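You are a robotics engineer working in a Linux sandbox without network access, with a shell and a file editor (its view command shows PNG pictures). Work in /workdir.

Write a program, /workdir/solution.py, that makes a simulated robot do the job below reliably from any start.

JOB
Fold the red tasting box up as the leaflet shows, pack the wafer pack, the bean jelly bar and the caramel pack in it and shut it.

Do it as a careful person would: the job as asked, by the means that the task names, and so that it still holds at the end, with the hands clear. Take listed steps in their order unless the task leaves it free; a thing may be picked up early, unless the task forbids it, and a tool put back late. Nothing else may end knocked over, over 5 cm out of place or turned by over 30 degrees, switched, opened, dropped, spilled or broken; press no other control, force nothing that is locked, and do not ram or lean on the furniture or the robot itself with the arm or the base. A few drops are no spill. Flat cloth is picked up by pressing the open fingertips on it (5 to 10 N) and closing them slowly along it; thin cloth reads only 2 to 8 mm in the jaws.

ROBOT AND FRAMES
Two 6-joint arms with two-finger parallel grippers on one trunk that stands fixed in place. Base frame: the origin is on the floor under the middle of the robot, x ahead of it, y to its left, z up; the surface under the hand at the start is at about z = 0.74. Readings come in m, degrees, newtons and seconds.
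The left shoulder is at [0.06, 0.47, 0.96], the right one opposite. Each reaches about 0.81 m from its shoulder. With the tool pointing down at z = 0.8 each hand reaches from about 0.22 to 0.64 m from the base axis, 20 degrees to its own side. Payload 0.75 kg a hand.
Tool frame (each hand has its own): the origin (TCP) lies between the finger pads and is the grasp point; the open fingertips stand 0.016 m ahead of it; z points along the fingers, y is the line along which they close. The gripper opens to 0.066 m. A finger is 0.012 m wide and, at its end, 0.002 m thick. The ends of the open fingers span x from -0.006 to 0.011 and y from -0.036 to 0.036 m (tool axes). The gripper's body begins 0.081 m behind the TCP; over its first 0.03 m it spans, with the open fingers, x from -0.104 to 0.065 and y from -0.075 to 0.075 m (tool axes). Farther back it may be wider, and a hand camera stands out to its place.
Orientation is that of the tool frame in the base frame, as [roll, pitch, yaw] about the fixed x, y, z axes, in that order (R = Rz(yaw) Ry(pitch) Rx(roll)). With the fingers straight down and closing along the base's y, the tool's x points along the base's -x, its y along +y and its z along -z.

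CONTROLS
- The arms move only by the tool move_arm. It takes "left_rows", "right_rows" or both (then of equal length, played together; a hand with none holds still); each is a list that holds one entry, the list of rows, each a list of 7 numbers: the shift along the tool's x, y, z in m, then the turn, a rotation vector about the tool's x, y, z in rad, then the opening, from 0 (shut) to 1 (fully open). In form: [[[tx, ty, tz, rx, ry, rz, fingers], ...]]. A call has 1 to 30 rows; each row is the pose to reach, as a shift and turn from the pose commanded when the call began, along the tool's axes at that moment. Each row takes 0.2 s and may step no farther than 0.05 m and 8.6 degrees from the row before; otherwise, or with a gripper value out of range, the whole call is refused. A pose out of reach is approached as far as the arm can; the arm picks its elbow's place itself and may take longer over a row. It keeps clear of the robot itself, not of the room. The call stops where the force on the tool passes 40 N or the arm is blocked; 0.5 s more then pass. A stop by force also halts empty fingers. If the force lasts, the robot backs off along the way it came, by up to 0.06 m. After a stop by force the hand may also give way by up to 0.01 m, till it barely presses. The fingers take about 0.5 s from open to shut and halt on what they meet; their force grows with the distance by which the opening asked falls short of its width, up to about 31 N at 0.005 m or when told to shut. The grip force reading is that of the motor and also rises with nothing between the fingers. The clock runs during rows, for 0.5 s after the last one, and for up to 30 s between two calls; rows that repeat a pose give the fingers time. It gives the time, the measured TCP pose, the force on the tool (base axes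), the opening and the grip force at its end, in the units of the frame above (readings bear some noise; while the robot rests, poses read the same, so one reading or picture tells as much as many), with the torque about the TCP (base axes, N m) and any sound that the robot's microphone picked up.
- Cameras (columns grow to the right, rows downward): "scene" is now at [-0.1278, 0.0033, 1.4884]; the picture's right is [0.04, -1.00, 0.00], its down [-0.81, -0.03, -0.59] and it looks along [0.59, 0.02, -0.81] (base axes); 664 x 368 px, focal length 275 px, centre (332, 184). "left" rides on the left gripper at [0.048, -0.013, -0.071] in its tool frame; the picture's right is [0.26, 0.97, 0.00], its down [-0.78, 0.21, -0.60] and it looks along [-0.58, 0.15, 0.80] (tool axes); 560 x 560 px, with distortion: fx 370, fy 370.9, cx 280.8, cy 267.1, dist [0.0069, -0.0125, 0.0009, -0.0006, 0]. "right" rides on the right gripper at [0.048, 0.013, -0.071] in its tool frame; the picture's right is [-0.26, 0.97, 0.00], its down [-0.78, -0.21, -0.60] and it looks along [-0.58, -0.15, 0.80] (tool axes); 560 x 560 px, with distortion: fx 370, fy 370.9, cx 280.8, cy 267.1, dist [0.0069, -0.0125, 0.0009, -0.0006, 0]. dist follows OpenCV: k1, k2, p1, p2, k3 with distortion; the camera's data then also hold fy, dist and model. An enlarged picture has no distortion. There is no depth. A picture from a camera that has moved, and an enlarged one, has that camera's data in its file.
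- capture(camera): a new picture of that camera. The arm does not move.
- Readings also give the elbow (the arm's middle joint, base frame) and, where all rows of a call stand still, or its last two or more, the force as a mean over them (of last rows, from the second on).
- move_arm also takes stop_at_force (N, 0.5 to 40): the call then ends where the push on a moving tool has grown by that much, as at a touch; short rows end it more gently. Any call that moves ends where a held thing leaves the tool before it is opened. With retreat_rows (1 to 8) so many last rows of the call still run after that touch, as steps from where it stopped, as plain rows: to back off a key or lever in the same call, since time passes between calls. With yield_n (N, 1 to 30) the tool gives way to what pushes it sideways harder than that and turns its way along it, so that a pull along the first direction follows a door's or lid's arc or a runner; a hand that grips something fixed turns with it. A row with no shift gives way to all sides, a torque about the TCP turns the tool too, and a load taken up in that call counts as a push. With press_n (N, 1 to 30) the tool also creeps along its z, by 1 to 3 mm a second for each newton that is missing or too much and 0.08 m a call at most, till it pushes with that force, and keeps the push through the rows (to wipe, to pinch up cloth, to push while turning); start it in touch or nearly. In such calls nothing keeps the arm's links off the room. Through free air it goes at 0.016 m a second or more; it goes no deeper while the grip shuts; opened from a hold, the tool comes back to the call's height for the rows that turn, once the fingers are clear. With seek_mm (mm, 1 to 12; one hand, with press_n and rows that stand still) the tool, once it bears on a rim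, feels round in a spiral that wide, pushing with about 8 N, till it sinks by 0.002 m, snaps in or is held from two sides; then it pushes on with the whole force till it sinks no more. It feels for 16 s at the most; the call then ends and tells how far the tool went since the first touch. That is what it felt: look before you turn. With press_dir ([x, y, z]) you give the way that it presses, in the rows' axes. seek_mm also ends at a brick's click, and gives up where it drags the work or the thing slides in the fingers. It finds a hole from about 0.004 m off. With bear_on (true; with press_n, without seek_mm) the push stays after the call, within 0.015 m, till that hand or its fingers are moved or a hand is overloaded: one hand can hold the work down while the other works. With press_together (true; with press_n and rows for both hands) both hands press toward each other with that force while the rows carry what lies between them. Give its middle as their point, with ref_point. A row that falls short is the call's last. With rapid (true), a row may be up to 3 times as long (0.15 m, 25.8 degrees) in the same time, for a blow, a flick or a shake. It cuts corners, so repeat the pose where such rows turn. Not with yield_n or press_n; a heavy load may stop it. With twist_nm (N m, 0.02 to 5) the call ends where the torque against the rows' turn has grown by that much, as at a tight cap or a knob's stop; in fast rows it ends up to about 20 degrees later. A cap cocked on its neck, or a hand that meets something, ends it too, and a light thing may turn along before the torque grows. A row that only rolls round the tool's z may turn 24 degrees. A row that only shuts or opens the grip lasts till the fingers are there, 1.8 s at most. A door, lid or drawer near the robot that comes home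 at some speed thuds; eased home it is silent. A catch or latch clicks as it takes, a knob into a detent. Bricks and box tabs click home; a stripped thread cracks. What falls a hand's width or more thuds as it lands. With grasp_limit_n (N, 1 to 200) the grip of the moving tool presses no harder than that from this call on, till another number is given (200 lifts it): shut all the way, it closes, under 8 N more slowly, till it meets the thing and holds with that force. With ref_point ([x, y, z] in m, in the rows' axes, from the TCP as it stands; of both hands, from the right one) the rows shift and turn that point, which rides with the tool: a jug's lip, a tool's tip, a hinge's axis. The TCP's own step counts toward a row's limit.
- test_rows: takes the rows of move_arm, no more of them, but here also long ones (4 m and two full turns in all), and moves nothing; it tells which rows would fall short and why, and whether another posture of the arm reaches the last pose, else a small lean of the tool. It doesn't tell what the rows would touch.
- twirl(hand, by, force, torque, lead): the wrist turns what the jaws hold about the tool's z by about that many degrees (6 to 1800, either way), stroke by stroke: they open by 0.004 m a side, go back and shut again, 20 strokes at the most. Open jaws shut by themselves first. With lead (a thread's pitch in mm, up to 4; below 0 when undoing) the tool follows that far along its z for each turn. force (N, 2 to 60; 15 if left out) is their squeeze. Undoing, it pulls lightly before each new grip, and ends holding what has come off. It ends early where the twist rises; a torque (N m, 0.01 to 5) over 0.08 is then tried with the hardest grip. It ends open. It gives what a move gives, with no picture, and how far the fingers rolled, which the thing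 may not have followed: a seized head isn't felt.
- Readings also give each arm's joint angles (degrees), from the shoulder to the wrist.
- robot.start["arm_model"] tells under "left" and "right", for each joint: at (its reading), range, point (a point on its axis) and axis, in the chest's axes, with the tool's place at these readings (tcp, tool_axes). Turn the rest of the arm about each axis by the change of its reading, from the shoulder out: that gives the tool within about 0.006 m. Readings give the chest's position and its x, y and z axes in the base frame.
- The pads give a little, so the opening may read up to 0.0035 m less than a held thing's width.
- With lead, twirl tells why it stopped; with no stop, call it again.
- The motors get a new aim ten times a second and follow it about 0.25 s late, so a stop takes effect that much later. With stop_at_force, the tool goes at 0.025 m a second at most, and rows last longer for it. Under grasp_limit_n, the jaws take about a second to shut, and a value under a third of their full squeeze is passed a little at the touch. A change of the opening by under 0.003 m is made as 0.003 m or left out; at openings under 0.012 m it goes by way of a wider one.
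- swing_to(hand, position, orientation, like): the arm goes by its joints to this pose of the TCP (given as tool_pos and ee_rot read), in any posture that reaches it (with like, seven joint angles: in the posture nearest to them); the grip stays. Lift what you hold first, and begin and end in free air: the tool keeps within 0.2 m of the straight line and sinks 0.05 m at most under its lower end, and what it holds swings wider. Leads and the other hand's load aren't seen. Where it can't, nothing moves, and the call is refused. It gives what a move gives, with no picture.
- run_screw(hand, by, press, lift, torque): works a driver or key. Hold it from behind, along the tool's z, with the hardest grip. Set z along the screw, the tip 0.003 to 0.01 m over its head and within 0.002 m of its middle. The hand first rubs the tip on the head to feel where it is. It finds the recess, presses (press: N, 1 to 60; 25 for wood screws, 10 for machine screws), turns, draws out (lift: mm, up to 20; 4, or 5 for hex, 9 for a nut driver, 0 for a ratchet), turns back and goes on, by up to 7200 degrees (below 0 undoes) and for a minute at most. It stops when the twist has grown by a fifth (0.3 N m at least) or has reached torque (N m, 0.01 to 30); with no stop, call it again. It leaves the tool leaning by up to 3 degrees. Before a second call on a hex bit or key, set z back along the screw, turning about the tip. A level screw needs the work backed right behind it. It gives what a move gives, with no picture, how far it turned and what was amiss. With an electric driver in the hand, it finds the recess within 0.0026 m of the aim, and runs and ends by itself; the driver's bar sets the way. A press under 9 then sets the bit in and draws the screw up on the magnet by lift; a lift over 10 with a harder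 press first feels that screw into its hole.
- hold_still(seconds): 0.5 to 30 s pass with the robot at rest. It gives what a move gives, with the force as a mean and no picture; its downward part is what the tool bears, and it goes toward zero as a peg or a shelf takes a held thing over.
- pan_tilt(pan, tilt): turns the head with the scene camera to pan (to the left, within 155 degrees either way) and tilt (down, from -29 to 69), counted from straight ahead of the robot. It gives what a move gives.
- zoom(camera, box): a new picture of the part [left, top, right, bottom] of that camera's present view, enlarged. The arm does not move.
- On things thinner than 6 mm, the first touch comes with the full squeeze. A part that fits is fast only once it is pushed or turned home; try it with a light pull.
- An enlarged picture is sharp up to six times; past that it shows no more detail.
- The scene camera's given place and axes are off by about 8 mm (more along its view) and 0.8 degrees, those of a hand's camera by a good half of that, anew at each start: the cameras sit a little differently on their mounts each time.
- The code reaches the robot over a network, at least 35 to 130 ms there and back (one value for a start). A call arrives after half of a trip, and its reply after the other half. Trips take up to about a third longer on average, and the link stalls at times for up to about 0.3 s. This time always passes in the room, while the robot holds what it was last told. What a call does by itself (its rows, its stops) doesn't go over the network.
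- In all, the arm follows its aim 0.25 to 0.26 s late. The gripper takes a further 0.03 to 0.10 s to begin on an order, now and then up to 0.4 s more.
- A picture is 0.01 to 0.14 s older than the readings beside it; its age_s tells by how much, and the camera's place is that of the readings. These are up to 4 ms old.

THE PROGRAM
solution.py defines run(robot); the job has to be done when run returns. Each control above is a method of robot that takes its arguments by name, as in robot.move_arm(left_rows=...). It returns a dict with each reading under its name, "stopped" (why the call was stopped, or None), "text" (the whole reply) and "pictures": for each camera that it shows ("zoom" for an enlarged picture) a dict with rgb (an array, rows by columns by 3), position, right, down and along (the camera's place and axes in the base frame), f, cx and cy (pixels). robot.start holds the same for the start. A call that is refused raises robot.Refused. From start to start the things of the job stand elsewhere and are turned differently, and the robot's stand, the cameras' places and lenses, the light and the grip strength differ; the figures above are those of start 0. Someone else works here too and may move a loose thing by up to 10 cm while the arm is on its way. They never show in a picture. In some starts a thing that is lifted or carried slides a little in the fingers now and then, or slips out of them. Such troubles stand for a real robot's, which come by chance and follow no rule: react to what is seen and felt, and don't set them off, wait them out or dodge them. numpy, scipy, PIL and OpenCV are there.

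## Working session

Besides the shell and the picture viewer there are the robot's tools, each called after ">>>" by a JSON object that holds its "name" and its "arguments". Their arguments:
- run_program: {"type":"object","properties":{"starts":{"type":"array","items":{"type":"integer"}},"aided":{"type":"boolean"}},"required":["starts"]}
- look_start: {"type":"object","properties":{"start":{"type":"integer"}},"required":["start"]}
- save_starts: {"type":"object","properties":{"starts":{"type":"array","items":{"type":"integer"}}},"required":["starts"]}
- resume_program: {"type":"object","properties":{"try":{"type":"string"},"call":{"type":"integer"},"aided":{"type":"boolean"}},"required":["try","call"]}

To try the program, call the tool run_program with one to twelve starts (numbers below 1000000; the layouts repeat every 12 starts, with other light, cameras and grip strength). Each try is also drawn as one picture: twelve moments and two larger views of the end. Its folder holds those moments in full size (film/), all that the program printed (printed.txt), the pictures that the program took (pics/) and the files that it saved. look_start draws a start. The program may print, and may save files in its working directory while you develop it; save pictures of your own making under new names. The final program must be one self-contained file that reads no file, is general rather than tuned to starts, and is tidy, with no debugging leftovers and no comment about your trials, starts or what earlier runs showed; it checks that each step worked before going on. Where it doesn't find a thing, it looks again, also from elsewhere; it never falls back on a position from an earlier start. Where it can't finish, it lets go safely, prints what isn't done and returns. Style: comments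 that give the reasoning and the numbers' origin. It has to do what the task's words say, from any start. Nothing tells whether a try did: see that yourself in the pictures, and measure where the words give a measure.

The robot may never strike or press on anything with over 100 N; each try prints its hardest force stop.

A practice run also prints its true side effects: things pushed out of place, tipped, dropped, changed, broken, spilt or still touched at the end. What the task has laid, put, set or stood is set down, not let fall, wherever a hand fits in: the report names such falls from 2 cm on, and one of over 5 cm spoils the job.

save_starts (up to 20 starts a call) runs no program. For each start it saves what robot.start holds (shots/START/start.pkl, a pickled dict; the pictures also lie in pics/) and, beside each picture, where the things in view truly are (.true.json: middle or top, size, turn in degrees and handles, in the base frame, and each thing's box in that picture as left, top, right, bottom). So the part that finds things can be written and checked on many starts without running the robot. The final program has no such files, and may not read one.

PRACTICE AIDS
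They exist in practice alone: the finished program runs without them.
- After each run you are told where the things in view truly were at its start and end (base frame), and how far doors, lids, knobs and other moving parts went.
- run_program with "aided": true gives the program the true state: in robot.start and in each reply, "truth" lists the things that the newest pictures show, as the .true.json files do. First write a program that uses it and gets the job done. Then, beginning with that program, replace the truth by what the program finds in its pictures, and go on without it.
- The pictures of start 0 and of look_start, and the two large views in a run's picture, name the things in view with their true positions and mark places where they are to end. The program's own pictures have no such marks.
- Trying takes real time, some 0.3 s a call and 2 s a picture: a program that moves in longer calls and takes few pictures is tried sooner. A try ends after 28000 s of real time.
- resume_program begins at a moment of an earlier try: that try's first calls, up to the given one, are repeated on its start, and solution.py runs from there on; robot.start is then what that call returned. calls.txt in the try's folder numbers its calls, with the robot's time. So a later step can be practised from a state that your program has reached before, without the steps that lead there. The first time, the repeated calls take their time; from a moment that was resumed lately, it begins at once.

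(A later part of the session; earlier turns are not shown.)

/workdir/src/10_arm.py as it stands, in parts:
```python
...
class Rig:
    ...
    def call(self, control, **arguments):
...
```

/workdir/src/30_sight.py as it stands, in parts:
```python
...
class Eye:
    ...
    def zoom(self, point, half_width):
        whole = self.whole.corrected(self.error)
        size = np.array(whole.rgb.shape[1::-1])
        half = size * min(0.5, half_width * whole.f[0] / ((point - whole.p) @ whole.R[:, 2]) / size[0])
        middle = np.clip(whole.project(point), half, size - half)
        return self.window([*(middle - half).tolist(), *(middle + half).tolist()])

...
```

>>> {"name": "run_program", "arguments": {"starts": [5,0,7,1,2], "aided": true}}

```text
start 5: the program ran to its end; ended at 1551 s after 790 calls; force stops 4, the hardest at 41 N; side effects: none; picture: runs/054_start5/film.png
truly, at the start (base frame, m): red tasting box middle [0.399, 0.015, 0.741], turned -6.0 degrees; wafer pack middle [0.604, -0.246, 0.75], turned 32.0 degrees; red tasting box inside top [0.399, 0.017, 0.743], turned -6.0 degrees; bean jelly bar middle [0.367, -0.227, 0.75], turned -24.0 degrees; caramel pack middle [0.348, 0.454, 0.749], turned -6.0 degrees; red tasting box inner wall middle [0.383, -0.146, 0.741], turned to 0.0 degrees (shut 90.0, open 0.0); red tasting box wall top middle [0.385, -0.118, 0.741], turned to -0.0 degrees (shut 90.0, open 0.0); red tasting box front wall middle [0.388, -0.091, 0.741], turned to -0.0 degrees (shut 90.0, open 0.0); red tasting box left front ear middle [0.273, -0.08, 0.741], turned to -0.0 degrees (shut 90.0, open 0.0); red tasting box right front ear middle [0.504, -0.104, 0.741], turned to -0.0 degrees (shut 90.0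, open 0.0); red tasting box left back ear middle [0.295, 0.132, 0.741], turned to 0.0 degrees (shut 90.0, open 0.0); red tasting box back wall middle [0.41, 0.121, 0.741], turned to -0.0 degrees (shut 90.0, open 0.0); red tasting box left lid wing middle [0.316, 0.235, 0.741], turned to 0.0 degrees (shut 90.0, open 0.0); red tasting box lid middle [0.421, 0.221, 0.741], turned to 0.0 degrees (shut 90.0, open 0.0); red tasting box left side middle [0.284, 0.027, 0.741], turned to 0.0 degrees (shut 90.0, open 0.0); red tasting box right side middle [0.515, 0.003, 0.741], turned to 0.0 degrees (shut 90.0, open 0.0)
truly, at the end (base frame, m): red tasting box middle [0.371, -0.315, 0.775], turned 2.0 degrees; wafer pack middle [0.319, -0.291, 0.778], turned 99.0 degrees; red tasting box inside top [0.371, -0.312, 0.775], turned 2.0 degrees; bean jelly bar middle [0.358, -0.243, 0.766], turned 93.0 degrees; caramel pack middle [0.407, -0.26, 0.767], turned -100.0 degrees; red tasting box wall top middle [0.375, -0.406, 0.856], turned to 52.1 degrees (shut 90.0, open 0.0); red tasting box inner wall middle [0.374, -0.38, 0.863], turned to 52.5 degrees (shut 90.0, open 0.0); red tasting box left front ear middle [0.307, -0.378, 0.834], turned to 86.7 degrees (shut 90.0, open 0.0); red tasting box front wall middle [0.375, -0.398, 0.831], turned to 43.4 degrees (shut 90.0, open 0.0); short divider middle [0.307, -0.47, 0.762], turned -90.0 degrees; red tasting box right front ear middle [0.442, -0.372, 0.835], turned to 87.4 degrees (shut 90.0, open 0.0); short divider middle [0.343, -0.47, 0.762], turned -90.0 degrees; red tasting box left side middle [0.275, -0.308, 0.797], turned to 80.4 degrees (shut 90.0, open 0.0); short divider middle [0.379, -0.47, 0.762], turned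 -90.0 degrees; short divider stand middle [0.343, -0.47, 0.748], turned -90.0 degrees; red tasting box right side middle [0.468, -0.301, 0.797], turned to 77.1 degrees (shut 90.0, open 0.0)
truly, parts that move: red tasting box inner wall turns from 90 (shut) to 0 (open) degrees: 0 at the start, -0.1 to 110 on the way, 52.5 at the end; red tasting box wall top turns from 90 (shut) to 0 (open) degrees: -0 at the start, -0.2 to 98 on the way, 52.1 at the end; red tasting box front wall turns from 90 (shut) to 0 (open) degrees: -0 at the start, -0.1 to 90.6 on the way, 43.4 at the end; red tasting box left front ear turns from 90 (shut) to 0 (open) degrees: -0 at the start, -27.9 to 146.2 on the way, 86.7 at the end; red tasting box right front ear turns from 90 (shut) to 0 (open) degrees: -0 at the start, -16.2 to 147.3 on the way, 87.4 at the end; red tasting box left back ear turns from 90 (shut) to 0 (open) degrees: 0 at the start, -27.9 to 147.2 on the way, 61.2 at the end; red tasting box back wall turns from 90 (shut) to 0 (open) degrees: -0 at the start, -2 to 90.5 on the way, 6.7 at the end; red tasting box left lid wing turns from 90 (shut) to 0 (open) degrees: 0 at the start, 0 to 152.7 on the way, 86.7 at the end
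stopped in row 10 (left hand): the force on the tool passed its limit at 40 N (the readings are from after the stop); the commanded pose is now the measured one; looking again
677 shut>392,16,-1.6 nw=80 ERR nb+4 nf-6 ff-6 rim-4 in+5 bk-4 lid-5 nw-9 fl+13 +0.7,-15.8,+0.2
shift: the box has been moved; looking again
684 shift>392,23,-1.4 fb=81 nf=79 ff=75 fr=80 lid=42 fw=79 fl=104 ERR fb-6 nf-10 ff-15 fr-9 bk+14 lid-13 nw-11 fw-8 fl+21 +2.3,+8.1,+0.6
695 shift>366,16,0.3 fw=85 ERR fb-7 nf-11 ff-15 fr-9 bk+13 lid-13 nw-12 fl+24 +0.6,+7.6,-0.1
shut: stopped in row 14 (left hand): the force on the tool passed its limit at 40 N (the readings are from after the stop); the commanded pose is now the measured one; looking again
708 shut>380,1,-3.2 ff=79 rim=82 in=75 bk=65 fw=80 ERR fb-7 nf-9 ff-10 fr-7 rim-8 in-15 bk+23 lid-11 nw-13 fw-7 fl+22 +0.6,+13.8,-1.9
shift: the box has been moved; looking again
715 shift>380,2,-3.3 fb=72 in=69 lid=39 fw=87 ERR nb+4 fb-14 nf-12 ff-14 fr-9 rim-10 in-21 bk+16 lid-17 nw-16 fl+24 +1.4,+7.1,+0.1
726 shift>365,17,0.0 fl=111 ERR nb+4 fb-15 nf-13 ff-15 fr-9 rim-11 in-22 bk+17 lid-16 nw-17 fl+29 +0.4,+8.1,-0.0
shut: stopped in row 15 (left hand): the force on the tool passed its limit at 41 N (the readings are from after the stop); the commanded pose is now the measured one; looking again
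739 shut>379,-4,-2.6 lid=45 fw=80 fl=107 ERR fb-15 nf-12 ff-12 fr-8 rim-11 in-24 bk+19 lid-13 nw-13 fw-7 fl+25 +2.1,+6.6,-0.2
shift: the box has been moved; looking again
746 shift>378,-3,-2.5 bk=59 fw=84 ERR fb-14 nf-13 ff-13 fr-9 rim-14 in-27 bk+15 lid-15 nw-13 fl+26 +1.6,+8.0,+0.3
757 shift>370,-0,0.4 N=119 fb=91 ff=83 fr=87 in=49 bk=30 lid=47 nw=83 fw=90 fl=115 ERR N+30 fb+4 nf-10 ff-7 rim-12 in-40 bk+7 lid-6 nw-4 fl+32 -0.7,+2.6,+0.0
shift: the right hand has missed its grip; looking again
766 shift>370,-1,0.4  ERR N+30 nf-10 ff-6 rim-10 in-42 bk+5 lid-5 nw-4 fl+31
shift: the right hand has missed its grip; looking again
775 shift>369,-1,0.4  ERR N+30 nf-10 ff-6 rim-10 in-42 bk+5 lid-5 nw-4 fl+31
shut: stopped in row 16 (left hand): the force on the tool passed its limit at 40 N (the readings are from after the stop); the commanded pose is now the measured one; looking again
790 shut>390,-297,12.4 N=128 F=7 nb=9 fb=70 nf=-22 ff=40 fr=59 rim=20 in=-8 bk=60 lid=-28 nw=32 fw=98 fl=44 ERR N+47 F-70 nb-52 fb+8 nf-109 ff-47 fr+16 rim-32 in-60 bk+53 lid-77 nw-55 fw+12 fl-39 +15.5,-1.1,+9.9
Stopped: shutting the lid has not worked. Not done: shutting.

start 0: the program ran to its end; ended at 1010 s after 525 calls; force stops 0; side effects: taster is still touched; picture: runs/054_start0/film.png
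truly, at the start (base frame, m): red tasting box middle [0.473, -0.003, 0.741], turned 2.0 degrees; wafer pack middle [0.492, -0.274, 0.75], turned -8.0 degrees; red tasting box inside top [0.473, -0.001, 0.743], turned 2.0 degrees; bean jelly bar middle [0.348, -0.263, 0.75], turned 17.0 degrees; caramel pack middle [0.549, 0.433, 0.749], turned -29.0 degrees; red tasting box left lid wing middle [0.36, 0.204, 0.741], turned to 0.0 degrees (shut 90.0, open 0.0); red tasting box left back ear middle [0.353, 0.099, 0.741], turned to 0.0 degrees (shut 90.0, open 0.0); red tasting box lid middle [0.466, 0.204, 0.741], turned to 0.0 degrees (shut 90.0, open 0.0); red tasting box back wall middle [0.469, 0.103, 0.741], turned to -0.0 degrees (shut 90.0, open 0.0); red tasting box lid flap middle [0.463, 0.3, 0.741], turned to 0.0 degrees (shut 90.0, open 0.0); red tasting box left side middle [0.356, -0.007, 0.741], turned to 0.0 degrees (shut 90.0, open 0.0); red tasting box right lid wing middle [0.572, 0.21, 0.741], turned to 0.0 degrees (shut 90.0, open 0.0); red tasting box right back ear middle [0.585, 0.106, 0.741], turned to 0.0 degrees (shut 90.0, open 0.0); red tasting box left front ear middle [0.36, -0.114, 0.741], turned to -0.0 degrees (shut 90.0, open 0.0); red tasting box right side middle [0.589, 0.0, 0.741], turned to 0.0 degrees (shut 90.0, open 0.0); red tasting box inner wall middle [0.478, -0.165, 0.741], turned to 0.0 degrees (shut 90.0, open 0.0)
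truly, at the end (base frame, m): red tasting box middle [0.368, 0.008, 0.741], turned 2.0 degrees; wafer pack middle [0.492, -0.274, 0.75], turned -8.0 degrees; red tasting box inside top [0.368, 0.009, 0.743], turned 2.0 degrees; bean jelly bar middle [0.348, -0.263, 0.75], turned 17.0 degrees; caramel pack middle [0.549, 0.433, 0.749], turned -29.0 degrees; red tasting box inner wall middle [0.37, -0.067, 0.768], turned to 99.4 degrees (shut 90.0, open 0.0); red tasting box front wall middle [0.37, -0.074, 0.766], turned to 89.5 degrees (shut 90.0, open 0.0); red tasting box wall top middle [0.37, -0.071, 0.791], turned to 79.6 degrees (shut 90.0, open 0.0); red tasting box right side middle [0.46, 0.01, 0.766], turned to 88.7 degrees (shut 90.0, open 0.0); red tasting box right back ear middle [0.43, 0.089, 0.767], turned to 86.7 degrees (shut 90.0, open 0.0); red tasting box left back ear middle [0.302, 0.086, 0.766], turned to 86.6 degrees (shut 90.0, open 0.0); red tasting box left side middle [0.276, 0.005, 0.766], turned to 89.5 degrees (shut 90.0, open 0.0); red tasting box back wall middle [0.365, 0.112, 0.752], turned to 24.6 degrees (shut 90.0, open 0.0); red tasting box left lid wing middle [0.276, 0.197, 0.811], turned to 89.7 degrees (shut 90.0, open 0.0); red tasting box lid middle [0.363, 0.204, 0.792], turned to -1.4 degrees (shut 90.0, open 0.0); red tasting box right lid wing middle [0.45, 0.202, 0.811], turned to 90.2 degrees (shut 90.0, open 0.0)
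truly, parts that move: red tasting box left lid wing turns from 90 (shut) to 0 (open) degrees: 0 at the start, 0 to 158.4 on the way, 89.7 at the end; red tasting box left back ear turns from 90 (shut) to 0 (open) degrees: 0 at the start, -29.9 to 146.3 on the way, 86.6 at the end; red tasting box lid turns from 90 (shut) to 0 (open) degrees: 0 at the start, -3 to 2.3 on the way, -1.4 at the end; red tasting box back wall turns from 90 (shut) to 0 (open) degrees: -0 at the start, -2.3 to 24.6 on the way, 24.6 at the end; red tasting box lid flap turns from 90 (shut) to 0 (open) degrees: 0 at the start, -9.4 to 127.3 on the way, 68.7 at the end; red tasting box left side turns from 90 (shut) to 0 (open) degrees: 0 at the start, 0 to 147.2 on the way, 89.5 at the end; red tasting box right lid wing turns from 90 (shut) to 0 (open) degrees: 0 at the start, 0 to 151.2 on the way, 90.2 at the end; red tasting box right back ear turns from 90 (shut) to 0 (open) degrees: 0 at the start, -23.9 to 146.4 on the way, 86.7 at the end
103 >468,-3,1.2  off -4.7,+0.4,-0.6
113 shift>434,15,-0.2 
133 fold_side>436,14,-0.0 N=6
148 fold_side>439,17,-0.7 N=21
158 shift>434,19,0.2 
173 fold_side>435,19,0.2 N=88 nb=-14 nf=-15
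184 shift>364,18,0.4 
208 fold_side>362,18,1.0 
232 fold_side>360,19,2.0 F=7
247 fold_side>356,22,3.7 F=21
258 shift>366,15,0.4 
273 fold_side>365,15,0.5 F=42 ERR F+4
288 fold_side>363,18,2.1 F=78
303 fold_side>363,19,2.3 F=86 fb=-12 ff=-11
320 fold_ear>363,20,2.3 nb=86
337 fold_ear>363,20,2.4 fb=86
354 fold_ear>362,20,2.3 nf=85
371 fold_ear>361,20,1.8 ff=84
393 raise_fron>363,24,2.8 fr=49 rim=14 in=9 ERR in+4
404 shift>365,14,0.2 
421 roll_front>366,13,0.3 F=90 fr=89 rim=81 in=97 ERR nf-4 ff-4
461 fold_lid_p>368,13,0.4 nw=69 fw=69 fl=69 ERR ff-5
476 overbend_w>368,13,0.2 nw=95 ERR nf-4 ff-5
491 overbend_w>369,14,1.0 fw=90 ERR nf-4 ff-5
raise_back: the arm would meet the other arm; looking again
510 raise_back>364,9,0.9 bk=22 nw=90 ERR nf-4 ff-4
raise_back: the arm would meet the other arm; looking again
Stopped: the arm would meet the other arm. Not done: lid and back wall, packing, shutting.

start 7: the program ran to its end; ended at 1074 s after 580 calls; force stops 0; side effects: none; picture: runs/054_start7/film.png
truly, at the start (base frame, m): red tasting box middle [0.435, 0.021, 0.741], turned 18.0 degrees; wafer pack middle [0.709, -0.142, 0.75], turned 9.0 degrees; red tasting box inside top [0.434, 0.023, 0.743], turned 18.0 degrees; bean jelly bar middle [0.45, -0.267, 0.75], turned 6.0 degrees; caramel pack middle [0.437, 0.456, 0.749], turned 37.0 degrees; red tasting box left front ear middle [0.358, -0.117, 0.741], turned to -0.0 degrees (shut 90.0, open 0.0); red tasting box left lid wing middle [0.268, 0.188, 0.741], turned to 0.0 degrees (shut 90.0, open 0.0); red tasting box lid middle [0.37, 0.218, 0.741], turned to -0.0 degrees (shut 90.0, open 0.0); red tasting box left side middle [0.324, -0.015, 0.741], turned to 0.0 degrees (shut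 90.0, open 0.0); red tasting box left back ear middle [0.291, 0.085, 0.741], turned to 0.0 degrees (shut 90.0, open 0.0); red tasting box back wall middle [0.401, 0.122, 0.741], turned to -0.0 degrees (shut 90.0, open 0.0); red tasting box front wall middle [0.468, -0.08, 0.741], turned to -0.0 degrees (shut 90.0, open 0.0); red tasting box wall top middle [0.476, -0.106, 0.741], turned to -0.0 degrees (shut 90.0, open 0.0); red tasting box lid flap middle [0.34, 0.31, 0.741], turned to 0.0 degrees (shut 90.0, open 0.0); red tasting box inner wall middle [0.485, -0.132, 0.741], turned to -0.0 degrees (shut 90.0, open 0.0); red tasting box right lid wing middle [0.469, 0.254, 0.741], turned to 0.0 degrees (shut 90.0, open 0.0)
truly, at the end (base frame, m): red tasting box middle [0.357, 0.018, 0.741], turned 2.0 degrees; red tasting box inside top [0.357, 0.02, 0.743], turned 2.0 degrees; short divider middle [0.357, -0.47, 0.762], turned -90.0 degrees; short divider middle [0.393, -0.47, 0.762], turned -90.0 degrees; short divider stand middle [0.393, -0.47, 0.748], turned -90.0 degrees; short divider middle [0.429, -0.47, 0.762], turned -90.0 degrees; clear cover middle [0.57, -0.47, 0.775], turned -90.0 degrees; long divider middle [0.367, -0.76, 0.762], turned -90.0 degrees; long divider middle [0.403, -0.76, 0.762], turned -90.0 degrees; long divider stand middle [0.385, -0.76, 0.748], turned -90.0 degrees; red tasting box back wall middle [0.353, 0.101, 0.766], turned to 87.6 degrees (shut 90.0, open 0.0); red tasting box left back ear middle [0.29, 0.094, 0.766], turned to 89.4 degrees (shut 90.0, open 0.0); red tasting box wall top middle [0.36, -0.06, 0.791], turned to 80.4 degrees (shut 90.0, open 0.0)
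truly, parts that move: red tasting box left front ear turns from 90 (shut) to 0 (open) degrees: -0 at the start, -46 to 146 on the way, 89.6 at the end; red tasting box left lid wing turns from 90 (shut) to 0 (open) degrees: 0 at the start, 0 to 154.8 on the way, 90 at the end; red tasting box lid turns from 90 (shut) to 0 (open) degrees: -0 at the start, -3.2 to 95 on the way, 94.9 at the end; red tasting box left side turns from 90 (shut) to 0 (open) degrees: 0 at the start, 0 to 151 on the way, 89.8 at the end; red tasting box left back ear turns from 90 (shut) to 0 (open) degrees: 0 at the start, -46 to 146.8 on the way, 89.4 at the end; red tasting box back wall turns from 90 (shut) to 0 (open) degrees: -0 at the start, -2.2 to 90.5 on the way, 87.6 at the end; red tasting box front wall turns from 90 (shut) to 0 (open) degrees: -0 at the start, -0.1 to 90.5 on the way, 89.5 at the end; red tasting box wall top turns from 90 (shut) to 0 (open) degrees: -0 at the start, -0.1 to 97.4 on the way, 80.4 at the end
103 >439,23,18.5  off +4.4,+2.0,+0.4
113 shift>443,19,5.6 
123 shift>436,19,2.2 
141 fold_side>436,20,2.3 N=8
151 shift>431,20,1.3 
166 fold_side>433,24,0.8 N=25
181 fold_side>435,23,0.8 N=89 nb=-24 nf=-23
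192 shift>366,12,0.5 
216 fold_side>361,11,0.9 
240 fold_side>357,12,2.1 
251 shift>366,16,0.7 
275 fold_side>364,17,1.3 F=7
290 fold_side>360,19,3.5 F=24
301 shift>364,16,1.1 
316 fold_side>363,17,1.8 F=86 fb=-12 ff=-10
333 fold_ear>362,17,2.0 nb=87
350 fold_ear>363,19,2.2 fb=87
367 fold_ear>364,19,2.2 nf=84
384 fold_ear>364,18,2.3 ff=85
406 raise_fron>365,21,2.7 fr=44 rim=17 in=14 ERR rim-11 in+12
423 roll_front>365,20,2.8 fr=89 rim=93 in=21 ERR nf-5 ff-5 rim+13 in-78
463 fold_lid_p>367,21,3.2 nw=70 fw=68 fl=70 ERR nf-5 ff-5 rim+13 in-78
478 overbend_w>367,21,3.1 nw=93 ERR nf-6 ff-5 rim+13 in-78
493 overbend_w>367,20,3.5 fw=94 ERR nf-6 ff-5 rim+17 in-77
510 raise_back>367,19,3.6 bk=39 ERR nf-6 ff-6 rim+18 in-77
524 put_in>365,18,2.4  ERR nf-6 ff-6 rim+20 in-77
538 put_in>362,18,2.4  ERR nf-7 ff-7 rim+21 in-77
553 put_in>362,18,2.5 rim=109 ERR nf-4 ff-6 rim+28 in-76
580 shut>361,20,2.6 rim=69 bk=89 lid=94 fl=86 ERR nf-4 ff-5 rim-11 in-77
The box is folded, packed and shut.

start 1: the program ran to its end; ended at 910 s after 377 calls; force stops 0; side effects: none; picture: runs/054_start1/film.png
truly, at the start (base frame, m): red tasting box middle [0.407, -0.027, 0.741], turned -1.0 degrees; wafer pack middle [0.614, -0.233, 0.75], turned -3.0 degrees; red tasting box inside top [0.407, -0.025, 0.743], turned -1.0 degrees; bean jelly bar middle [0.329, -0.254, 0.75], turned -39.0 degrees; caramel pack middle [0.553, 0.384, 0.749], turned 27.0 degrees; red tasting box left back ear middle [0.292, 0.08, 0.741], turned to 0.0 degrees (shut 90.0, open 0.0); red tasting box left lid wing middle [0.304, 0.185, 0.741], turned to 0.0 degrees (shut 90.0, open 0.0); red tasting box back wall middle [0.408, 0.079, 0.741], turned to -0.0 degrees (shut 90.0, open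 0.0); red tasting box lid middle [0.41, 0.18, 0.741], turned to 0.0 degrees (shut 90.0, open 0.0); red tasting box left front ear middle [0.29, -0.133, 0.741], turned to -0.0 degrees (shut 90.0, open 0.0); red tasting box left side middle [0.291, -0.026, 0.741], turned to 0.0 degrees (shut 90.0, open 0.0); red tasting box lid flap middle [0.411, 0.277, 0.741], turned to 0.0 degrees (shut 90.0, open 0.0); red tasting box right lid wing middle [0.516, 0.182, 0.741], turned to 0.0 degrees (shut 90.0, open 0.0); red tasting box front wall middle [0.406, -0.133, 0.741], turned to -0.0 degrees (shut 90.0, open 0.0); red tasting box right back ear middle [0.524, 0.077, 0.741], turned to 0.0 degrees (shut 90.0, open 0.0); red tasting box wall top middle [0.405, -0.161, 0.741], turned to -0.0 degrees (shut 90.0, open 0.0)
truly, at the end (base frame, m): red tasting box middle [0.363, 0.021, 0.741], turned 2.0 degrees; wafer pack middle [0.614, -0.233, 0.75], turned -3.0 degrees; red tasting box inside top [0.363, 0.023, 0.743], turned 2.0 degrees; bean jelly bar middle [0.329, -0.254, 0.75], turned -39.0 degrees; caramel pack middle [0.553, 0.384, 0.749], turned 27.0 degrees; short divider middle [0.307, -0.47, 0.762], turned -90.0 degrees; short divider middle [0.343, -0.47, 0.762], turned -90.0 degrees; short divider middle [0.379, -0.47, 0.762], turned -90.0 degrees; short divider stand middle [0.343, -0.47, 0.748], turned -90.0 degrees; red tasting box lid flap middle [0.351, 0.325, 0.742], turned to 0.1 degrees (shut 90.0, open 0.0); clear cover middle [0.52, -0.47, 0.775], turned -90.0 degrees; red tasting box left lid wing middle [0.249, 0.227, 0.742], turned to 0.1 degrees (shut 90.0, open 0.0); red tasting box lid middle [0.355, 0.228, 0.742], turned to -0.1 degrees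 (shut 90.0, open 0.0); red tasting box right lid wing middle [0.461, 0.235, 0.742], turned to 0.1 degrees (shut 90.0, open 0.0); long divider middle [0.317, -0.76, 0.762], turned -90.0 degrees; long divider middle [0.353, -0.76, 0.762], turned -90.0 degrees
truly, parts that move: red tasting box left back ear turns from 90 (shut) to 0 (open) degrees: 0 at the start, -47.9 to 0 on the way, -24.8 at the end; red tasting box left lid wing turns from 90 (shut) to 0 (open) degrees: 0 at the start, 0 to 0.1 on the way, 0.1 at the end; red tasting box back wall turns from 90 (shut) to 0 (open) degrees: -0 at the start, -0 to 0.1 on the way, 0 at the end; red tasting box lid turns from 90 (shut) to 0 (open) degrees: 0 at the start, -0.1 to 0 on the way, -0.1 at the end; red tasting box left front ear turns from 90 (shut) to 0 (open) degrees: -0 at the start, -47.9 to -0 on the way, -24.8 at the end; red tasting box left side turns from 90 (shut) to 0 (open) degrees: 0 at the start, 0 to 151.5 on the way, 89.5 at the end; red tasting box lid flap turns from 90 (shut) to 0 (open) degrees: 0 at the start, 0 to 0.1 on the way, 0.1 at the end; red tasting box right lid wing turns from 90 (shut) to 0 (open) degrees: 0 at the start, 0 to 0.2 on the way, 0.1 at the end
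103 >412,-23,-0.3  off +4.8,+5.0,+0.6
113 shift>426,11,0.5 
132 fold_side>427,11,0.6 N=5
147 fold_side>432,14,-0.3 N=19
162 fold_side>432,14,-0.4 N=35
177 fold_side>433,14,-0.3 N=90 nb=-24 nf=-26
188 shift>365,15,0.1 
212 fold_side>363,16,0.9 F=9
227 fold_side>361,19,2.5 F=47 ERR F+18
242 fold_side>362,19,2.5 F=53 ERR F+29 fb-4
257 fold_side>362,20,2.5  ERR F+29
272 fold_side>363,21,2.5  ERR F+30 fb-4
287 fold_side>363,21,2.5  ERR F+28 fb-4 ff-4
302 fold_side>364,22,2.6  ERR F+29
317 fold_side>365,23,2.7  ERR F+29 fb-4
332 fold_side>365,23,2.7  ERR F+29
347 fold_side>365,23,2.7  ERR F+29
362 fold_side>367,25,2.7  ERR F+30 fb-4
377 fold_side>367,25,2.7  ERR F+28
Stopped: folding the far side has not worked. Not done: sides, ears, front wall, lid and back wall, packing, shutting.

start 2: the program ran to its end; ended at 1082 s after 340 calls; force stops 0; side effects: none; picture: runs/054_start2/film.png
truly, at the start (base frame, m): red tasting box middle [0.452, 0.098, 0.741], turned 0.0 degrees; wafer pack middle [0.537, -0.266, 0.75], turned 5.0 degrees; red tasting box inside top [0.452, 0.1, 0.743], turned 0.0 degrees; bean jelly bar middle [0.379, -0.227, 0.75], turned -17.0 degrees; caramel pack middle [0.451, 0.53, 0.749], turned 34.0 degrees; red tasting box left back ear middle [0.336, 0.204, 0.741], turned to 0.0 degrees (shut 90.0, open 0.0); red tasting box left front ear middle [0.336, -0.009, 0.741], turned to -0.0 degrees (shut 90.0, open 0.0); red tasting box inner wall middle [0.452, -0.063, 0.741], turned to 0.0 degrees (shut 90.0, open 0.0); red tasting box back wall middle [0.452, 0.205, 0.741], turned to -0.0 degrees (shut 90.0, open 0.0); red tasting box wall top middle [0.452, -0.036, 0.741], turned to -0.0 degrees (shut 90.0, open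 0.0); red tasting box left lid wing middle [0.346, 0.309, 0.741], turned to 0.0 degrees (shut 90.0, open 0.0); red tasting box front wall middle [0.452, -0.008, 0.741], turned to -0.0 degrees (shut 90.0, open 0.0); red tasting box left side middle [0.336, 0.098, 0.741], turned to 0.0 degrees (shut 90.0, open 0.0); red tasting box lid middle [0.451, 0.306, 0.741], turned to 0.0 degrees (shut 90.0, open 0.0); red tasting box right back ear middle [0.568, 0.204, 0.741], turned to 0.0 degrees (shut 90.0, open 0.0); red tasting box lid flap middle [0.451, 0.402, 0.741], turned to 0.0 degrees (shut 90.0, open 0.0)
truly, at the end (base frame, m): red tasting box middle [0.447, 0.03, 0.742], turned 0.0 degrees; wafer pack middle [0.537, -0.266, 0.75], turned 5.0 degrees; red tasting box inside top [0.447, 0.032, 0.743], turned 0.0 degrees; bean jelly bar middle [0.379, -0.227, 0.75], turned -17.0 degrees; caramel pack middle [0.451, 0.53, 0.749], turned 34.0 degrees; short divider middle [0.307, -0.47, 0.762], turned -90.0 degrees; short divider middle [0.343, -0.47, 0.762], turned -90.0 degrees; short divider middle [0.379, -0.47, 0.762], turned -90.0 degrees; short divider stand middle [0.343, -0.47, 0.748], turned -90.0 degrees; clear cover middle [0.52, -0.47, 0.775], turned -90.0 degrees; red tasting box lid flap middle [0.446, 0.334, 0.742], turned to 0.1 degrees (shut 90.0, open 0.0); red tasting box left lid wing middle [0.341, 0.241, 0.742], turned to 0.1 degrees (shut 90.0, open 0.0); red tasting box lid middle [0.447, 0.238, 0.742], turned to -0.1 degrees (shut 90.0, open 0.0); long divider middle [0.317, -0.76, 0.762], turned -90.0 degrees; long divider middle [0.353, -0.76, 0.762], turned -90.0 degrees; long divider stand middle [0.335, -0.76, 0.748], turned -90.0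 degrees
truly, parts that move: red tasting box left back ear turns from 90 (shut) to 0 (open) degrees: 0 at the start, 0 to 0.2 on the way, 0.2 at the end; red tasting box left front ear turns from 90 (shut) to 0 (open) degrees: -0 at the start, -0 to 0.1 on the way, 0 at the end; red tasting box inner wall turns from 90 (shut) to 0 (open) degrees: 0 at the start, 0 to 0 on the way, -0 at the end; red tasting box back wall turns from 90 (shut) to 0 (open) degrees: -0 at the start, -0 to 0.2 on the way, 0.1 at the end; red tasting box wall top turns from 90 (shut) to 0 (open) degrees: -0 at the start, -0.1 to -0 on the way, -0.1 at the end; red tasting box left lid wing turns from 90 (shut) to 0 (open) degrees: 0 at the start, 0 to 0.2 on the way, 0.1 at the end; red tasting box front wall turns from 90 (shut) to 0 (open) degrees: -0 at the start, -0 to 0.1 on the way, 0 at the end; red tasting box left side turns from 90 (shut) to 0 (open) degrees: 0 at the start, 0 to 0.2 on the way, 0.2 at the end
150 >435,98,0.5 N=27 F=-39 nb=7 ff=-8 fr=-12 bk=-6 lid=4 nw=38 fw=-29 fl=17 off -16.8,-0.0,+0.2 ERR N+27 F-39 nb+7 ff-8 fr-12 bk-6 lid+4 nw+38 fw-29 fl+17
160 shift>431,34,0.3 fr=-17 in=6 fl=22 ERR N+27 F-40 nb+6 ff-10 fr-17 rim+4 in+6 bk-6 nw+40 fw-29 fl+21
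175 fold_side>429,34,0.3  ERR N+28 F-40 nb+6 ff-8 fr-20 rim+8 in+7 bk-5 nw+39 fw-29 fl+20
190 fold_side>430,33,0.2 in=14 ERR N+29 F-39 nb+5 ff-8 fr-19 rim+7 in+14 bk-6 nw+40 fw-29 fl+19
205 fold_side>431,31,0.2  ERR N+29 F-39 nb+5 ff-9 fr-21 rim+6 in+15 bk-5 nw+40 fw-29 fl+22
220 fold_side>432,31,0.2  ERR N+30 F-39 nb+5 ff-9 fr-21 rim+6 in+15 bk-5 nw+40 fw-29 fl+23
235 fold_side>431,31,0.3 rim=12 ERR N+29 F-39 nb+5 ff-8 fr-22 rim+12 in+13 bk-6 nw+39 fw-29 fl+22
250 fold_side>432,30,0.4 rim=8 ERR N+29 F-39 nb+5 ff-10 fr-21 rim+8 in+14 bk-6 nw+40 fw-28 fl+20
265 fold_side>431,31,0.5 rim=-2 in=18 fl=24 ERR N+28 F-40 nb+5 ff-9 fr-19 in+18 bk-6 nw+40 fw-28 fl+24
280 fold_side>432,30,0.4  ERR N+28 F-40 nb+6 ff-9 fr-20 in+18 bk-5 nw+40 fw-29 fl+22
295 fold_side>432,30,0.5  ERR N+28 F-40 nb+5 ff-9 fr-20 in+18 bk-5 nw+40 fw-29 fl+22
310 fold_side>432,30,0.4  ERR N+29 F-40 nb+5 ff-9 fr-20 in+18 bk-6 nw+40 fw-29 fl+21
325 fold_side>431,30,0.4  ERR N+29 F-39 nb+5 ff-10 fr-21 in+17 bk-5 nw+40 fw-29 fl+21
340 fold_side>430,31,0.3  ERR N+29 F-39 nb+6 ff-8 fr-20 rim+6 in+14 bk-4 nw+40 fw-28 fl+22
Stopped: folding the near side has not worked. Not done: sides, ears, front wall, lid and back wall, packing, shutting.
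```

View /workdir/runs/054_start7/film.png

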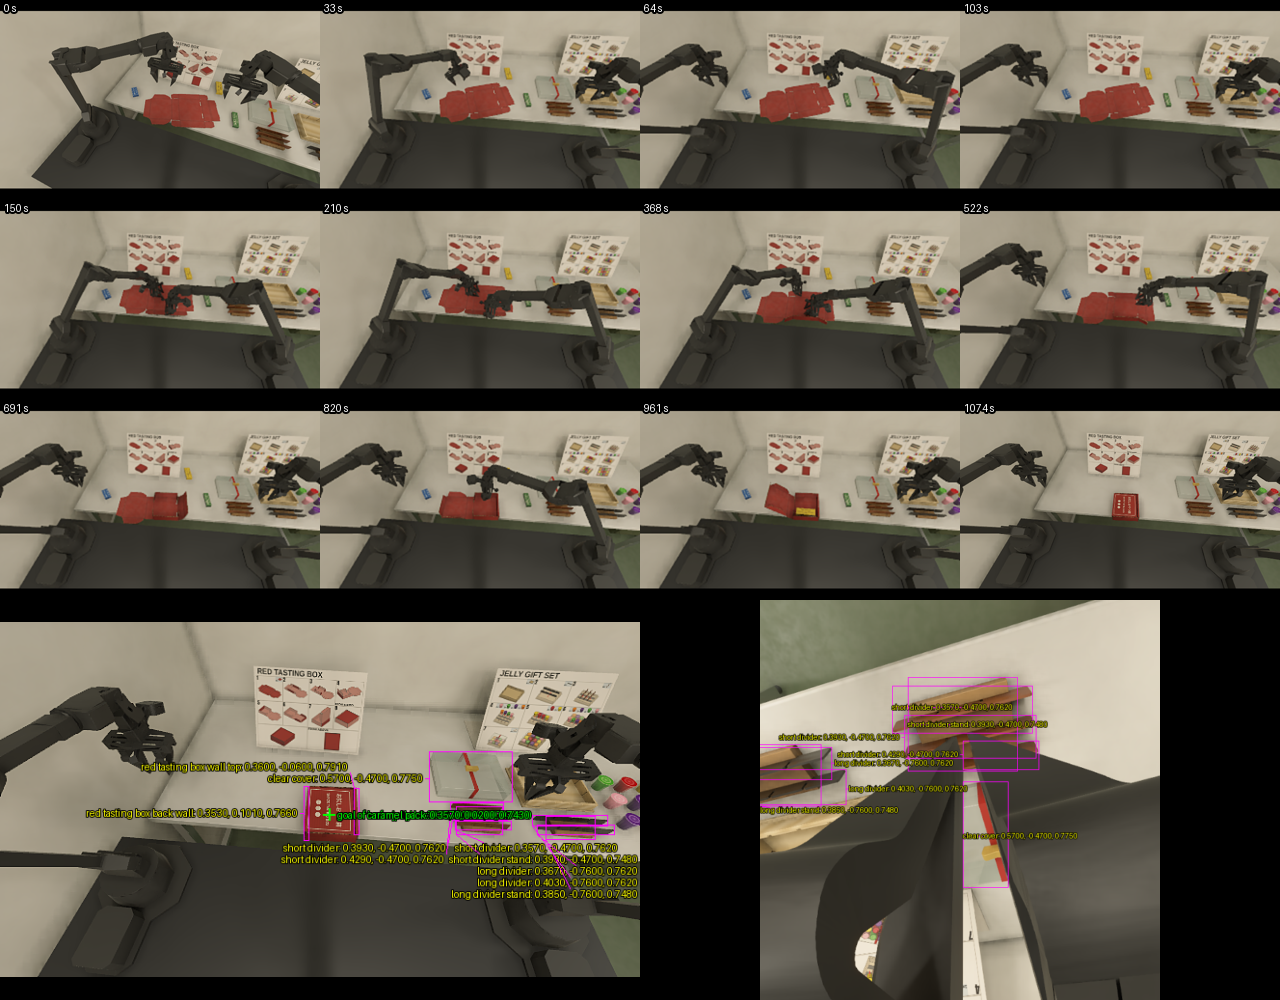

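```bash
cd /workdir; cp solution.py dev/sol054.py; sed -n '/^## 510/,$p' runs/054_start7/log.txt | cut -c1-190 | grep -v 'park\|cpu\|window'
```

```text
## 510 raise_back>367,19,3.6 bk=39 ERR nf-6 ff-6 rim+18 in-77
== put_in ('wafer pack',)
513 swing<put_in R e-1,1,1 w20.4 g0.0 F16 | 363,18,3.2 
514 send<put_in R e-2,0,3 w65.9 g0.1 F4 | 363,18,3.2 
516 send<grip R e-2,0,1 w65.9 g0.0 F6 | 363,18,3.2 
517 send<grip R e1,-6,0 w46.6 g7.0 F6 | 363,18,3.2  | wa710,-146,10,10 be450,-267,10,6 ca437,456,9,37
518 send<put_in R e-2,-4,-13 w46.2 g5.7 F6 | 363,18,3.2  | wa706,-146,26,5t9 be450,-267,10,6 ca437,456,9,37
519 send<put_in R e2,-1,-4 w46.2 g5.5 F9 | 363,18,3.2  | wa332,14,81,88t11 be450,-267,10,6 ca437,456,9,37
520 send<put_in R e0,2,0 w46.2 g4.6 F4 | 362,18,3.0  | wa321,17,15,90 be450,-267,10,6 ca437,456,9,37
521 send<put_in R e0,0,3 w52.2 g0.0 F6 | 360,17,1.9  | wa320,16,13,90 be450,-267,10,6 ca437,456,9,37
## 524 put_in>365,18,2.4  ERR nf-6 ff-6 rim+20 in-77
== put_in ('bean jelly bar',)
527 swing<put_in R e0,0,0 w52.2 g0.0 F10 | 360,17,1.9 
528 send<put_in R e-2,0,1 w65.9 g0.0 F3 | 360,17,1.9 
530 send<grip R e-3,-1,-2 w65.9 g0.1 F7 | 360,17,1.9 
531 send<grip R e-3,-1,-3 w33.7 g6.2 F8 | 360,17,1.9 
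532 send<put_in R e1,0,-3 w33.7 g5.9 F6 | 360,17,1.9  | wa320,16,13,90 be454,-266,40,6 ca437,456,9,37
533 send<put_in R e1,-1,-1 w33.7 g5.7 F22 | 360,17,1.9  | wa320,16,13,90 be383,22,85,91 ca437,456,9,37
534 send<put_in R e1,-2,-1 w33.7 g5.2 F11 | 360,17,1.9  | wa307,16,13,91 be353,21,16,91 ca437,456,9,37
535 send<put_in R e1,-1,-3 w40.0 g0.1 F6 | 357,17,2.0  | wa302,15,13,91 be353,21,13,91 ca437,456,9,37
## 538 put_in>362,18,2.4  ERR nf-7 ff-7 rim+21 in-77
== put_in ('caramel pack',)
541 swing<put_in L e-1,0,-1 w34.8 g0.1 F8 | 357,17,2.0 
542 send<put_in L e-3,-1,1 w65.9 g0.1 F4 | 357,17,2.0 
544 send<grip L e-6,-1,-2 w65.9 g0.0 F9 | 357,17,2.0 
545 send<grip L e-4,-1,-2 w43.7 g6.4 F5 | 357,17,2.0  | wa302,15,13,91 be353,21,13,91 ca434,459,10,37
546 send<put_in L e1,-1,-2 w43.7 g6.8 F7 | 357,17,2.0  | wa302,15,13,91 be353,21,13,91 ca439,459,40,37
547 send<put_in L e-20,22,144 w43.7 g6.8 F22 | 357,17,2.0  | wa302,15,13,91 be353,21,13,91 ca382,40,229,-89
548 send<put_in L e0,-3,-2 w43.7 g6.6 F20 | 357,17,2.0  | wa302,15,13,91 be353,21,13,91 ca401,13,83,-89
549 send<put_in L e-1,2,0 w43.7 g6.7 F4 | 357,17,2.0  | wa302,15,13,91 be353,21,13,91 ca399,19,15,-89
550 send<put_in L e1,3,-3 w49.6 g0.2 F5 | 357,17,2.1  | wa302,15,13,91 be348,21,13,94 ca399,19,12,-89
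## 553 put_in>362,18,2.5 rim=109 ERR nf-4 ff-6 rim+28 in-76
== shut ()
554 swing<enter R e-1,-1,-1 w40.0 g0.1 F9 | 357,17,2.0 
555 swing<enter L e0,0,-1 w49.6 g0.0 F5 | 357,17,2.0 
556 send<enter L e-1,-2,1 w49.6 g0.1 F5 R e-1,0,0 w4.8 g0.0 F5 | 357,15,2.0 lid=-1 fl=70
558 send<press R e-2,0,1 w3.0 g0.1 F22 | 357,16,2.0 ff=91 fr=90
559 send<shut L e3,0,1 w50.0 g0.4 F7 | 357,17,2.1 fb=90 bk=90 lid=60 | wa302,15,13,91 be348,22,13,94 ca399,19,12,-89
560 send<shut R e3,1,1 w28.9 g0.6 F5 | 357,17,2.1 nb=90 ff=90 fr=90 bk=90 lid=66 fl=73 | wa302,15,13,91 be348,22,13,94 ca399,20,12,-89
561 send<shut L e1,1,-2 w49.6 g0.2 F10 | 357,17,2.1 
562 send<press L e-1,2,-3 w50.0 g0.2 F15 | 357,17,2.1 
563 send<shut R e1,2,2 w28.5 g0.3 F9 | 357,17,2.1 lid=67 fl=86
564 send<shut R e-1,4,2 w25.9 g1.1 F5 | 357,17,2.1 lid=68 fl=103
565 send<shut R e-2,4,2 w23.3 g1.4 F5 | 357,17,2.0 lid=71 fl=116
566 send<shut R e-2,5,2 w23.3 g1.4 F4 | 357,17,2.0 lid=76
567 send<shut R e-2,5,2 w23.3 g1.3 F5 | 357,17,2.0 lid=79 fl=115 | wa302,15,13,91 be347,22,13,94 ca399,20,12,-89
568 send<shut R e-2,4,1 w23.3 g1.2 F6 | 357,17,2.1 lid=82 fl=110
569 send<shut R e4,-4,-3 w12.2 g0.7 F9 | 357,17,2.1 lid=86 fl=91
570 send<shut R e2,-4,-7 w4.1 g0.0 F5 | 357,18,2.0 lid=92 fw=94 fl=88 | wa302,16,13,91 be347,22,13,94 ca399,20,12,-89
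571 send<shut R e2,-4,-4 w3.7 g0.1 F8 | 357,18,2.1 lid=95 fl=85
572 send<shut R e2,-4,-2 w3.0 g0.0 F15 | 357,18,2.1  | wa301,16,13,91 be347,23,13,94 ca399,20,12,-89
573 wait<shut | 356,18,2.3  | wa301,16,13,91 be347,23,13,94 ca399,21,12,-89
574 send<unpress L e-2,3,-1 w49.6 g0.0 F6 | 356,18,2.3 F=90
575 send<unpress R e3,-1,-2 w4.1 g0.1 F5 | 357,18,2.2  | wa302,17,13,91 be347,23,13,94 ca399,21,12,-89
## 580 shut>361,20,2.6 rim=69 bk=89 lid=94 fl=86 ERR nf-4 ff-5 rim-11 in-77
```

```bash
cd /workdir && grep '^##' runs/054_start5/log.txt | head -36 | cut -c4-130; awk '/== put_in/{f=1} f' runs/054_start5/log.txt | cut -c1-200 | grep -v 'park\|cpu\|window\|swing' | head -48
```

```text
103 >403,21,-5.6  off +3.3,+5.8,+0.4
113 shift>425,24,-1.1 
131 fold_side>427,23,-0.8 N=5
146 fold_side>431,25,-1.5 N=20
161 fold_side>431,25,-1.5 N=36
176 fold_side>432,25,-1.5 N=87 nb=-14 nf=-14
187 shift>365,15,0.1 
210 fold_side>367,14,1.2 
231 fold_side>370,13,2.6 
255 fold_side>356,8,2.5 
266 shift>366,15,0.0 
288 fold_side>373,12,0.5 
310 fold_side>378,10,1.3 
321 shift>363,11,-0.5 
344 fold_side>361,13,0.8 F=6
359 fold_side>358,16,2.6 F=22
370 shift>367,16,-0.0 
385 fold_side>367,17,0.5 F=85 fb=-6 ff=-5
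402 fold_ear>367,18,0.6 nb=86
419 fold_ear>366,17,0.7 fb=85
436 fold_ear>367,16,0.6 nf=85
453 fold_ear>367,16,0.6 ff=85
478 raise_fron>364,31,-0.6 fr=46 rim=13 in=10 ERR rim-4 in+6
489 shift>366,13,0.3  ERR rim-4 in+6
506 roll_front>367,13,0.4 F=89 fr=90 rim=80 in=98 ERR nf-4 ff-4
546 fold_lid_p>370,13,0.3 nw=68 fw=70 fl=69 ERR nf-4 ff-4
561 overbend_w>372,15,0.0 nw=91 ERR nf-4 ff-4
576 overbend_w>372,16,0.3 fw=91 ERR nf-4 ff-5
593 raise_back>373,16,1.3 bk=39 ERR nf-5 ff-5
607 put_in>373,16,1.2  ERR nf-5 ff-5
621 put_in>372,16,1.2  ERR nf-5 ff-5
636 put_in>371,16,1.2  ERR nf-5 ff-5
664 shut>377,23,0.2 bk=54 lid=56 fl=92 ERR nf-6 ff-5 rim-5 in+5 bk-4 fl+9 +1.3,-11.8,-0.1
677 shut>392,16,-1.6 nw=80 ERR nb+4 nf-6 ff-6 rim-4 in+5 bk-4 lid-5 nw-9 fl+13 +0.7,-15.8,+0.2
684 shift>392,23,-1.4 fb=81 nf=79 ff=75 fr=80 lid=42 fw=79 fl=104 ERR fb-6 nf-10 ff-15 fr-9 bk+14 lid-13 nw-11 fw-8 fl+21 +2.3,
695 shift>366,16,0.3 fw=85 ERR fb-7 nf-11 ff-15 fr-9 bk+13 lid-13 nw-12 fl+24 +0.6,+7.6,-0.1
== put_in ('wafer pack',)
597 send<put_in R e-2,0,0 w66.0 g0.0 F10 | 369,9,0.7 
599 send<grip R e-3,0,-3 w66.0 g0.1 F19 | 369,9,0.7 
600 send<grip R e-2,-1,-4 w45.3 g6.9 F13 | 369,9,0.7  | wa605,-246,11,32 be367,-227,10,-24 ca348,454,9,-6
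601 send<put_in R e0,0,-4 w45.3 g6.9 F6 | 369,9,0.7  | wa606,-246,41,32 be367,-227,10,-24 ca348,454,9,-6
602 send<put_in R e0,1,1 w45.3 g6.3 F16 | 369,9,0.7  | wa334,15,86,91 be367,-227,10,-24 ca348,454,9,-6
603 send<put_in R e1,-1,-1 w45.3 g6.5 F5 | 369,9,0.7  | wa328,14,15,92 be367,-227,10,-24 ca348,454,9,-6
604 send<put_in R e2,-1,-2 w52.2 g0.0 F6 | 369,9,0.7  | wa328,14,13,92 be367,-227,10,-24 ca348,454,9,-6
## 607 put_in>373,16,1.2  ERR nf-5 ff-5
== put_in ('bean jelly bar',)
611 send<put_in R e-1,0,-1 w65.9 g0.1 F4 | 369,9,0.8 
613 send<grip R e-2,-1,-1 w65.9 g0.0 F3 | 369,9,0.8 
614 send<grip R e-2,-1,-3 w33.8 g6.0 F4 | 369,9,0.8  | wa328,14,13,92 be366,-230,10,-24 ca348,454,9,-6
615 send<put_in R e0,0,0 w33.8 g6.4 F7 | 369,9,0.8  | wa328,14,13,92 be367,-228,42,-24 ca348,454,9,-6
616 send<put_in R e0,0,3 w33.8 g5.9 F22 | 369,9,0.7  | wa328,14,13,92 be389,18,89,91 ca348,454,9,-6
617 send<put_in R e2,-2,-2 w33.8 g6.2 F7 | 368,9,0.7  | wa315,15,13,89 be362,16,14,91 ca348,454,9,-6
618 send<put_in R e1,-1,-4 w39.8 g0.1 F5 | 368,9,0.8  | wa312,15,13,89 be362,17,13,91 ca348,454,9,-6
## 621 put_in>372,16,1.2  ERR nf-5 ff-5
== put_in ('caramel pack',)
625 send<put_in L e0,0,-2 w65.7 g0.2 F5 | 368,9,0.6 
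627 send<grip L e-1,1,0 w65.7 g0.1 F5 | 368,9,0.6 
628 send<grip L e-2,2,-2 w43.6 g6.9 F3 | 368,9,0.6  | wa312,15,13,89 be362,17,13,91 ca348,456,9,-6
629 send<put_in L e1,2,2 w43.6 g6.9 F8 | 368,9,0.6  | wa312,15,13,89 be362,17,13,91 ca351,456,43,-6
630 send<put_in L e-3,4,29 w43.6 g7.0 F4 | 368,9,0.7  | wa312,15,13,89 be362,17,13,91 ca408,16,112,-89
631 send<put_in L e-1,0,5 w43.6 g7.0 F19 | 368,9,0.7  | wa312,15,13,89 be362,17,13,91 ca411,11,88,-89
632 send<put_in L e-2,2,-1 w43.7 g7.1 F15 | 368,9,0.7  | wa312,15,13,89 be362,17,13,91 ca410,13,12,-90
633 send<put_in L e0,0,-4 w49.6 g0.0 F5 | 367,9,0.7  | wa311,15,13,89 be358,17,13,89 ca409,13,12,-90
## 636 put_in>371,16,1.2  ERR nf-5 ff-5
== shut ()
639 send<enter L e-1,0,1 w49.6 g0.7 F5 R e0,-1,1 w4.2 g0.1 F4 | 367,8,0.7  | wa311,14,13,89 be358,16,13,89 ca409,12,12,-90
641 send<press R e0,0,1 w2.7 g0.1 F23 | 367,8,0.7 ff=91 fr=91 rim=83 in=96
642 send<shut L e2,-1,2 w49.7 g0.5 F6 | 368,8,0.3 fb=90 rim=88 in=91 bk=90 lid=59 | wa312,14,13,89 be359,15,13,89 ca411,11,12,-90
643 send<shut R e-1,1,-1 w31.4 g0.1 F5 | 369,8,0.4 nb=90 fr=89 lid=65 fl=82 | wa313,14,13,89 be359,15,13,89 ca411,12,12,-90
644 send<shut L e-1,-1,-1 w49.6 g0.0 F9 | 369,8,0.3 ff=90
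645 send<press L e-2,1,-3 w49.6 g0.0 F15 | 369,8,0.3 
646 send<shut R e-1,3,-1 w28.5 g0.6 F10 | 369,8,0.3 lid=66 fl=99 | wa313,14,13,89 be359,16,13,89 ca411,12,12,-90
647 send<shut R e-1,4,1 w25.7 g0.6 F5 | 369,8,0.2 lid=68 fl=111
648 send<shut R e-2,5,1 w24.2 g1.5 F5 | 369,8,0.2 lid=70 fl=124
649 send<shut R e-2,5,2 w24.3 g1.3 F5 | 369,8,0.1 lid=74 | wa313,15,13,89 be360,16,13,89 ca411,12,12,-90
650 send<shut R e-2,5,2 w24.4 g2.2 F5 | 369,8,0.1 lid=77 fl=123
651 send<shut R e-2,5,1 w24.4 g1.7 F7 | 369,8,0.1 lid=80 fl=120
652 send<shut R e-1,-1,-2 w13.8 g13.0 F11 | 369,8,0.0 bk=88 lid=83 fl=129
653 send<shut R e0,-7,-8 w13.9 g32.6 F17 | 369,9,0.3 bk=87 lid=90 fl=128 | wa313,15,14,89 be360,16,13,89 ca412,12,12,-90
654 send<shut R e1,-6,-1 w13.8 g33.4 F19 | 370,9,0.5 lid=92 fl=138 | wa314,15,13,89 be361,17,13,89 ca412,13,12,-90
655 send<shut R e1,-6,1 w13.8 g33.1 F28 | 370,9,0.4  | wa314,16,13,89 be361,17,13,89 ca412,13,12,-90
656 wait<shut | 371,11,0.2  | wa315,17,13,89 be362,18,13,89 ca413,14,12,-90
657 send<unpress L e1,2,0 w49.6 g0.1 F5 | 371,11,0.3 fw=88 | wa315,18,13,89 be362,18,13,89 ca413,14,12,-90
658 send<unpress R e1,0,-2 w4.0 g0.0 F3 | 372,18,0.1 nb=87 bk=58 lid=57 fl=83 | wa316,24,13,89 be363,25,13,89 ca415,21,12,-90 stopped: stopped in row 4 (right hand): the held thing left the tool; the 
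```

```bash
cd /workdir && cat > /tmp/pic.py <<'E'
# pic.py RUN_START call...  -> montage of the zoom pictures of these calls
import sys,glob,pickle,cv2,numpy as np
def zoom_file(d,call):
    L=pickle.load(open(d+'/log.pkl','rb')); n=sum(1 for x in L if x[1]=='zoom' and x[0]<=call)
    return sorted(glob.glob(d+'/pics/*zoom.png'),key=lambda f:int(f.split('/')[-1].split('_')[0]))[n-1]
if __name__=='__main__':
    ims=[]
    for a in sys.argv[1:]:
        if '_' in a: d='/workdir/runs/'+a
        else: ims.append(cv2.imread(zoom_file(d,int(a))))
    if len(ims)%2: ims.append(ims[0]*0)
    cv2.imwrite('/tmp/m.png',np.vstack([np.hstack(ims[i:i+2]) for i in range(0,len(ims),2)]))
E
cp /tmp/pic.py pic.py; python3 pic.py 054_start5 636 664 054_start7 580 423 054_start1 227 054_start2 150
```

```text
(no output)
```

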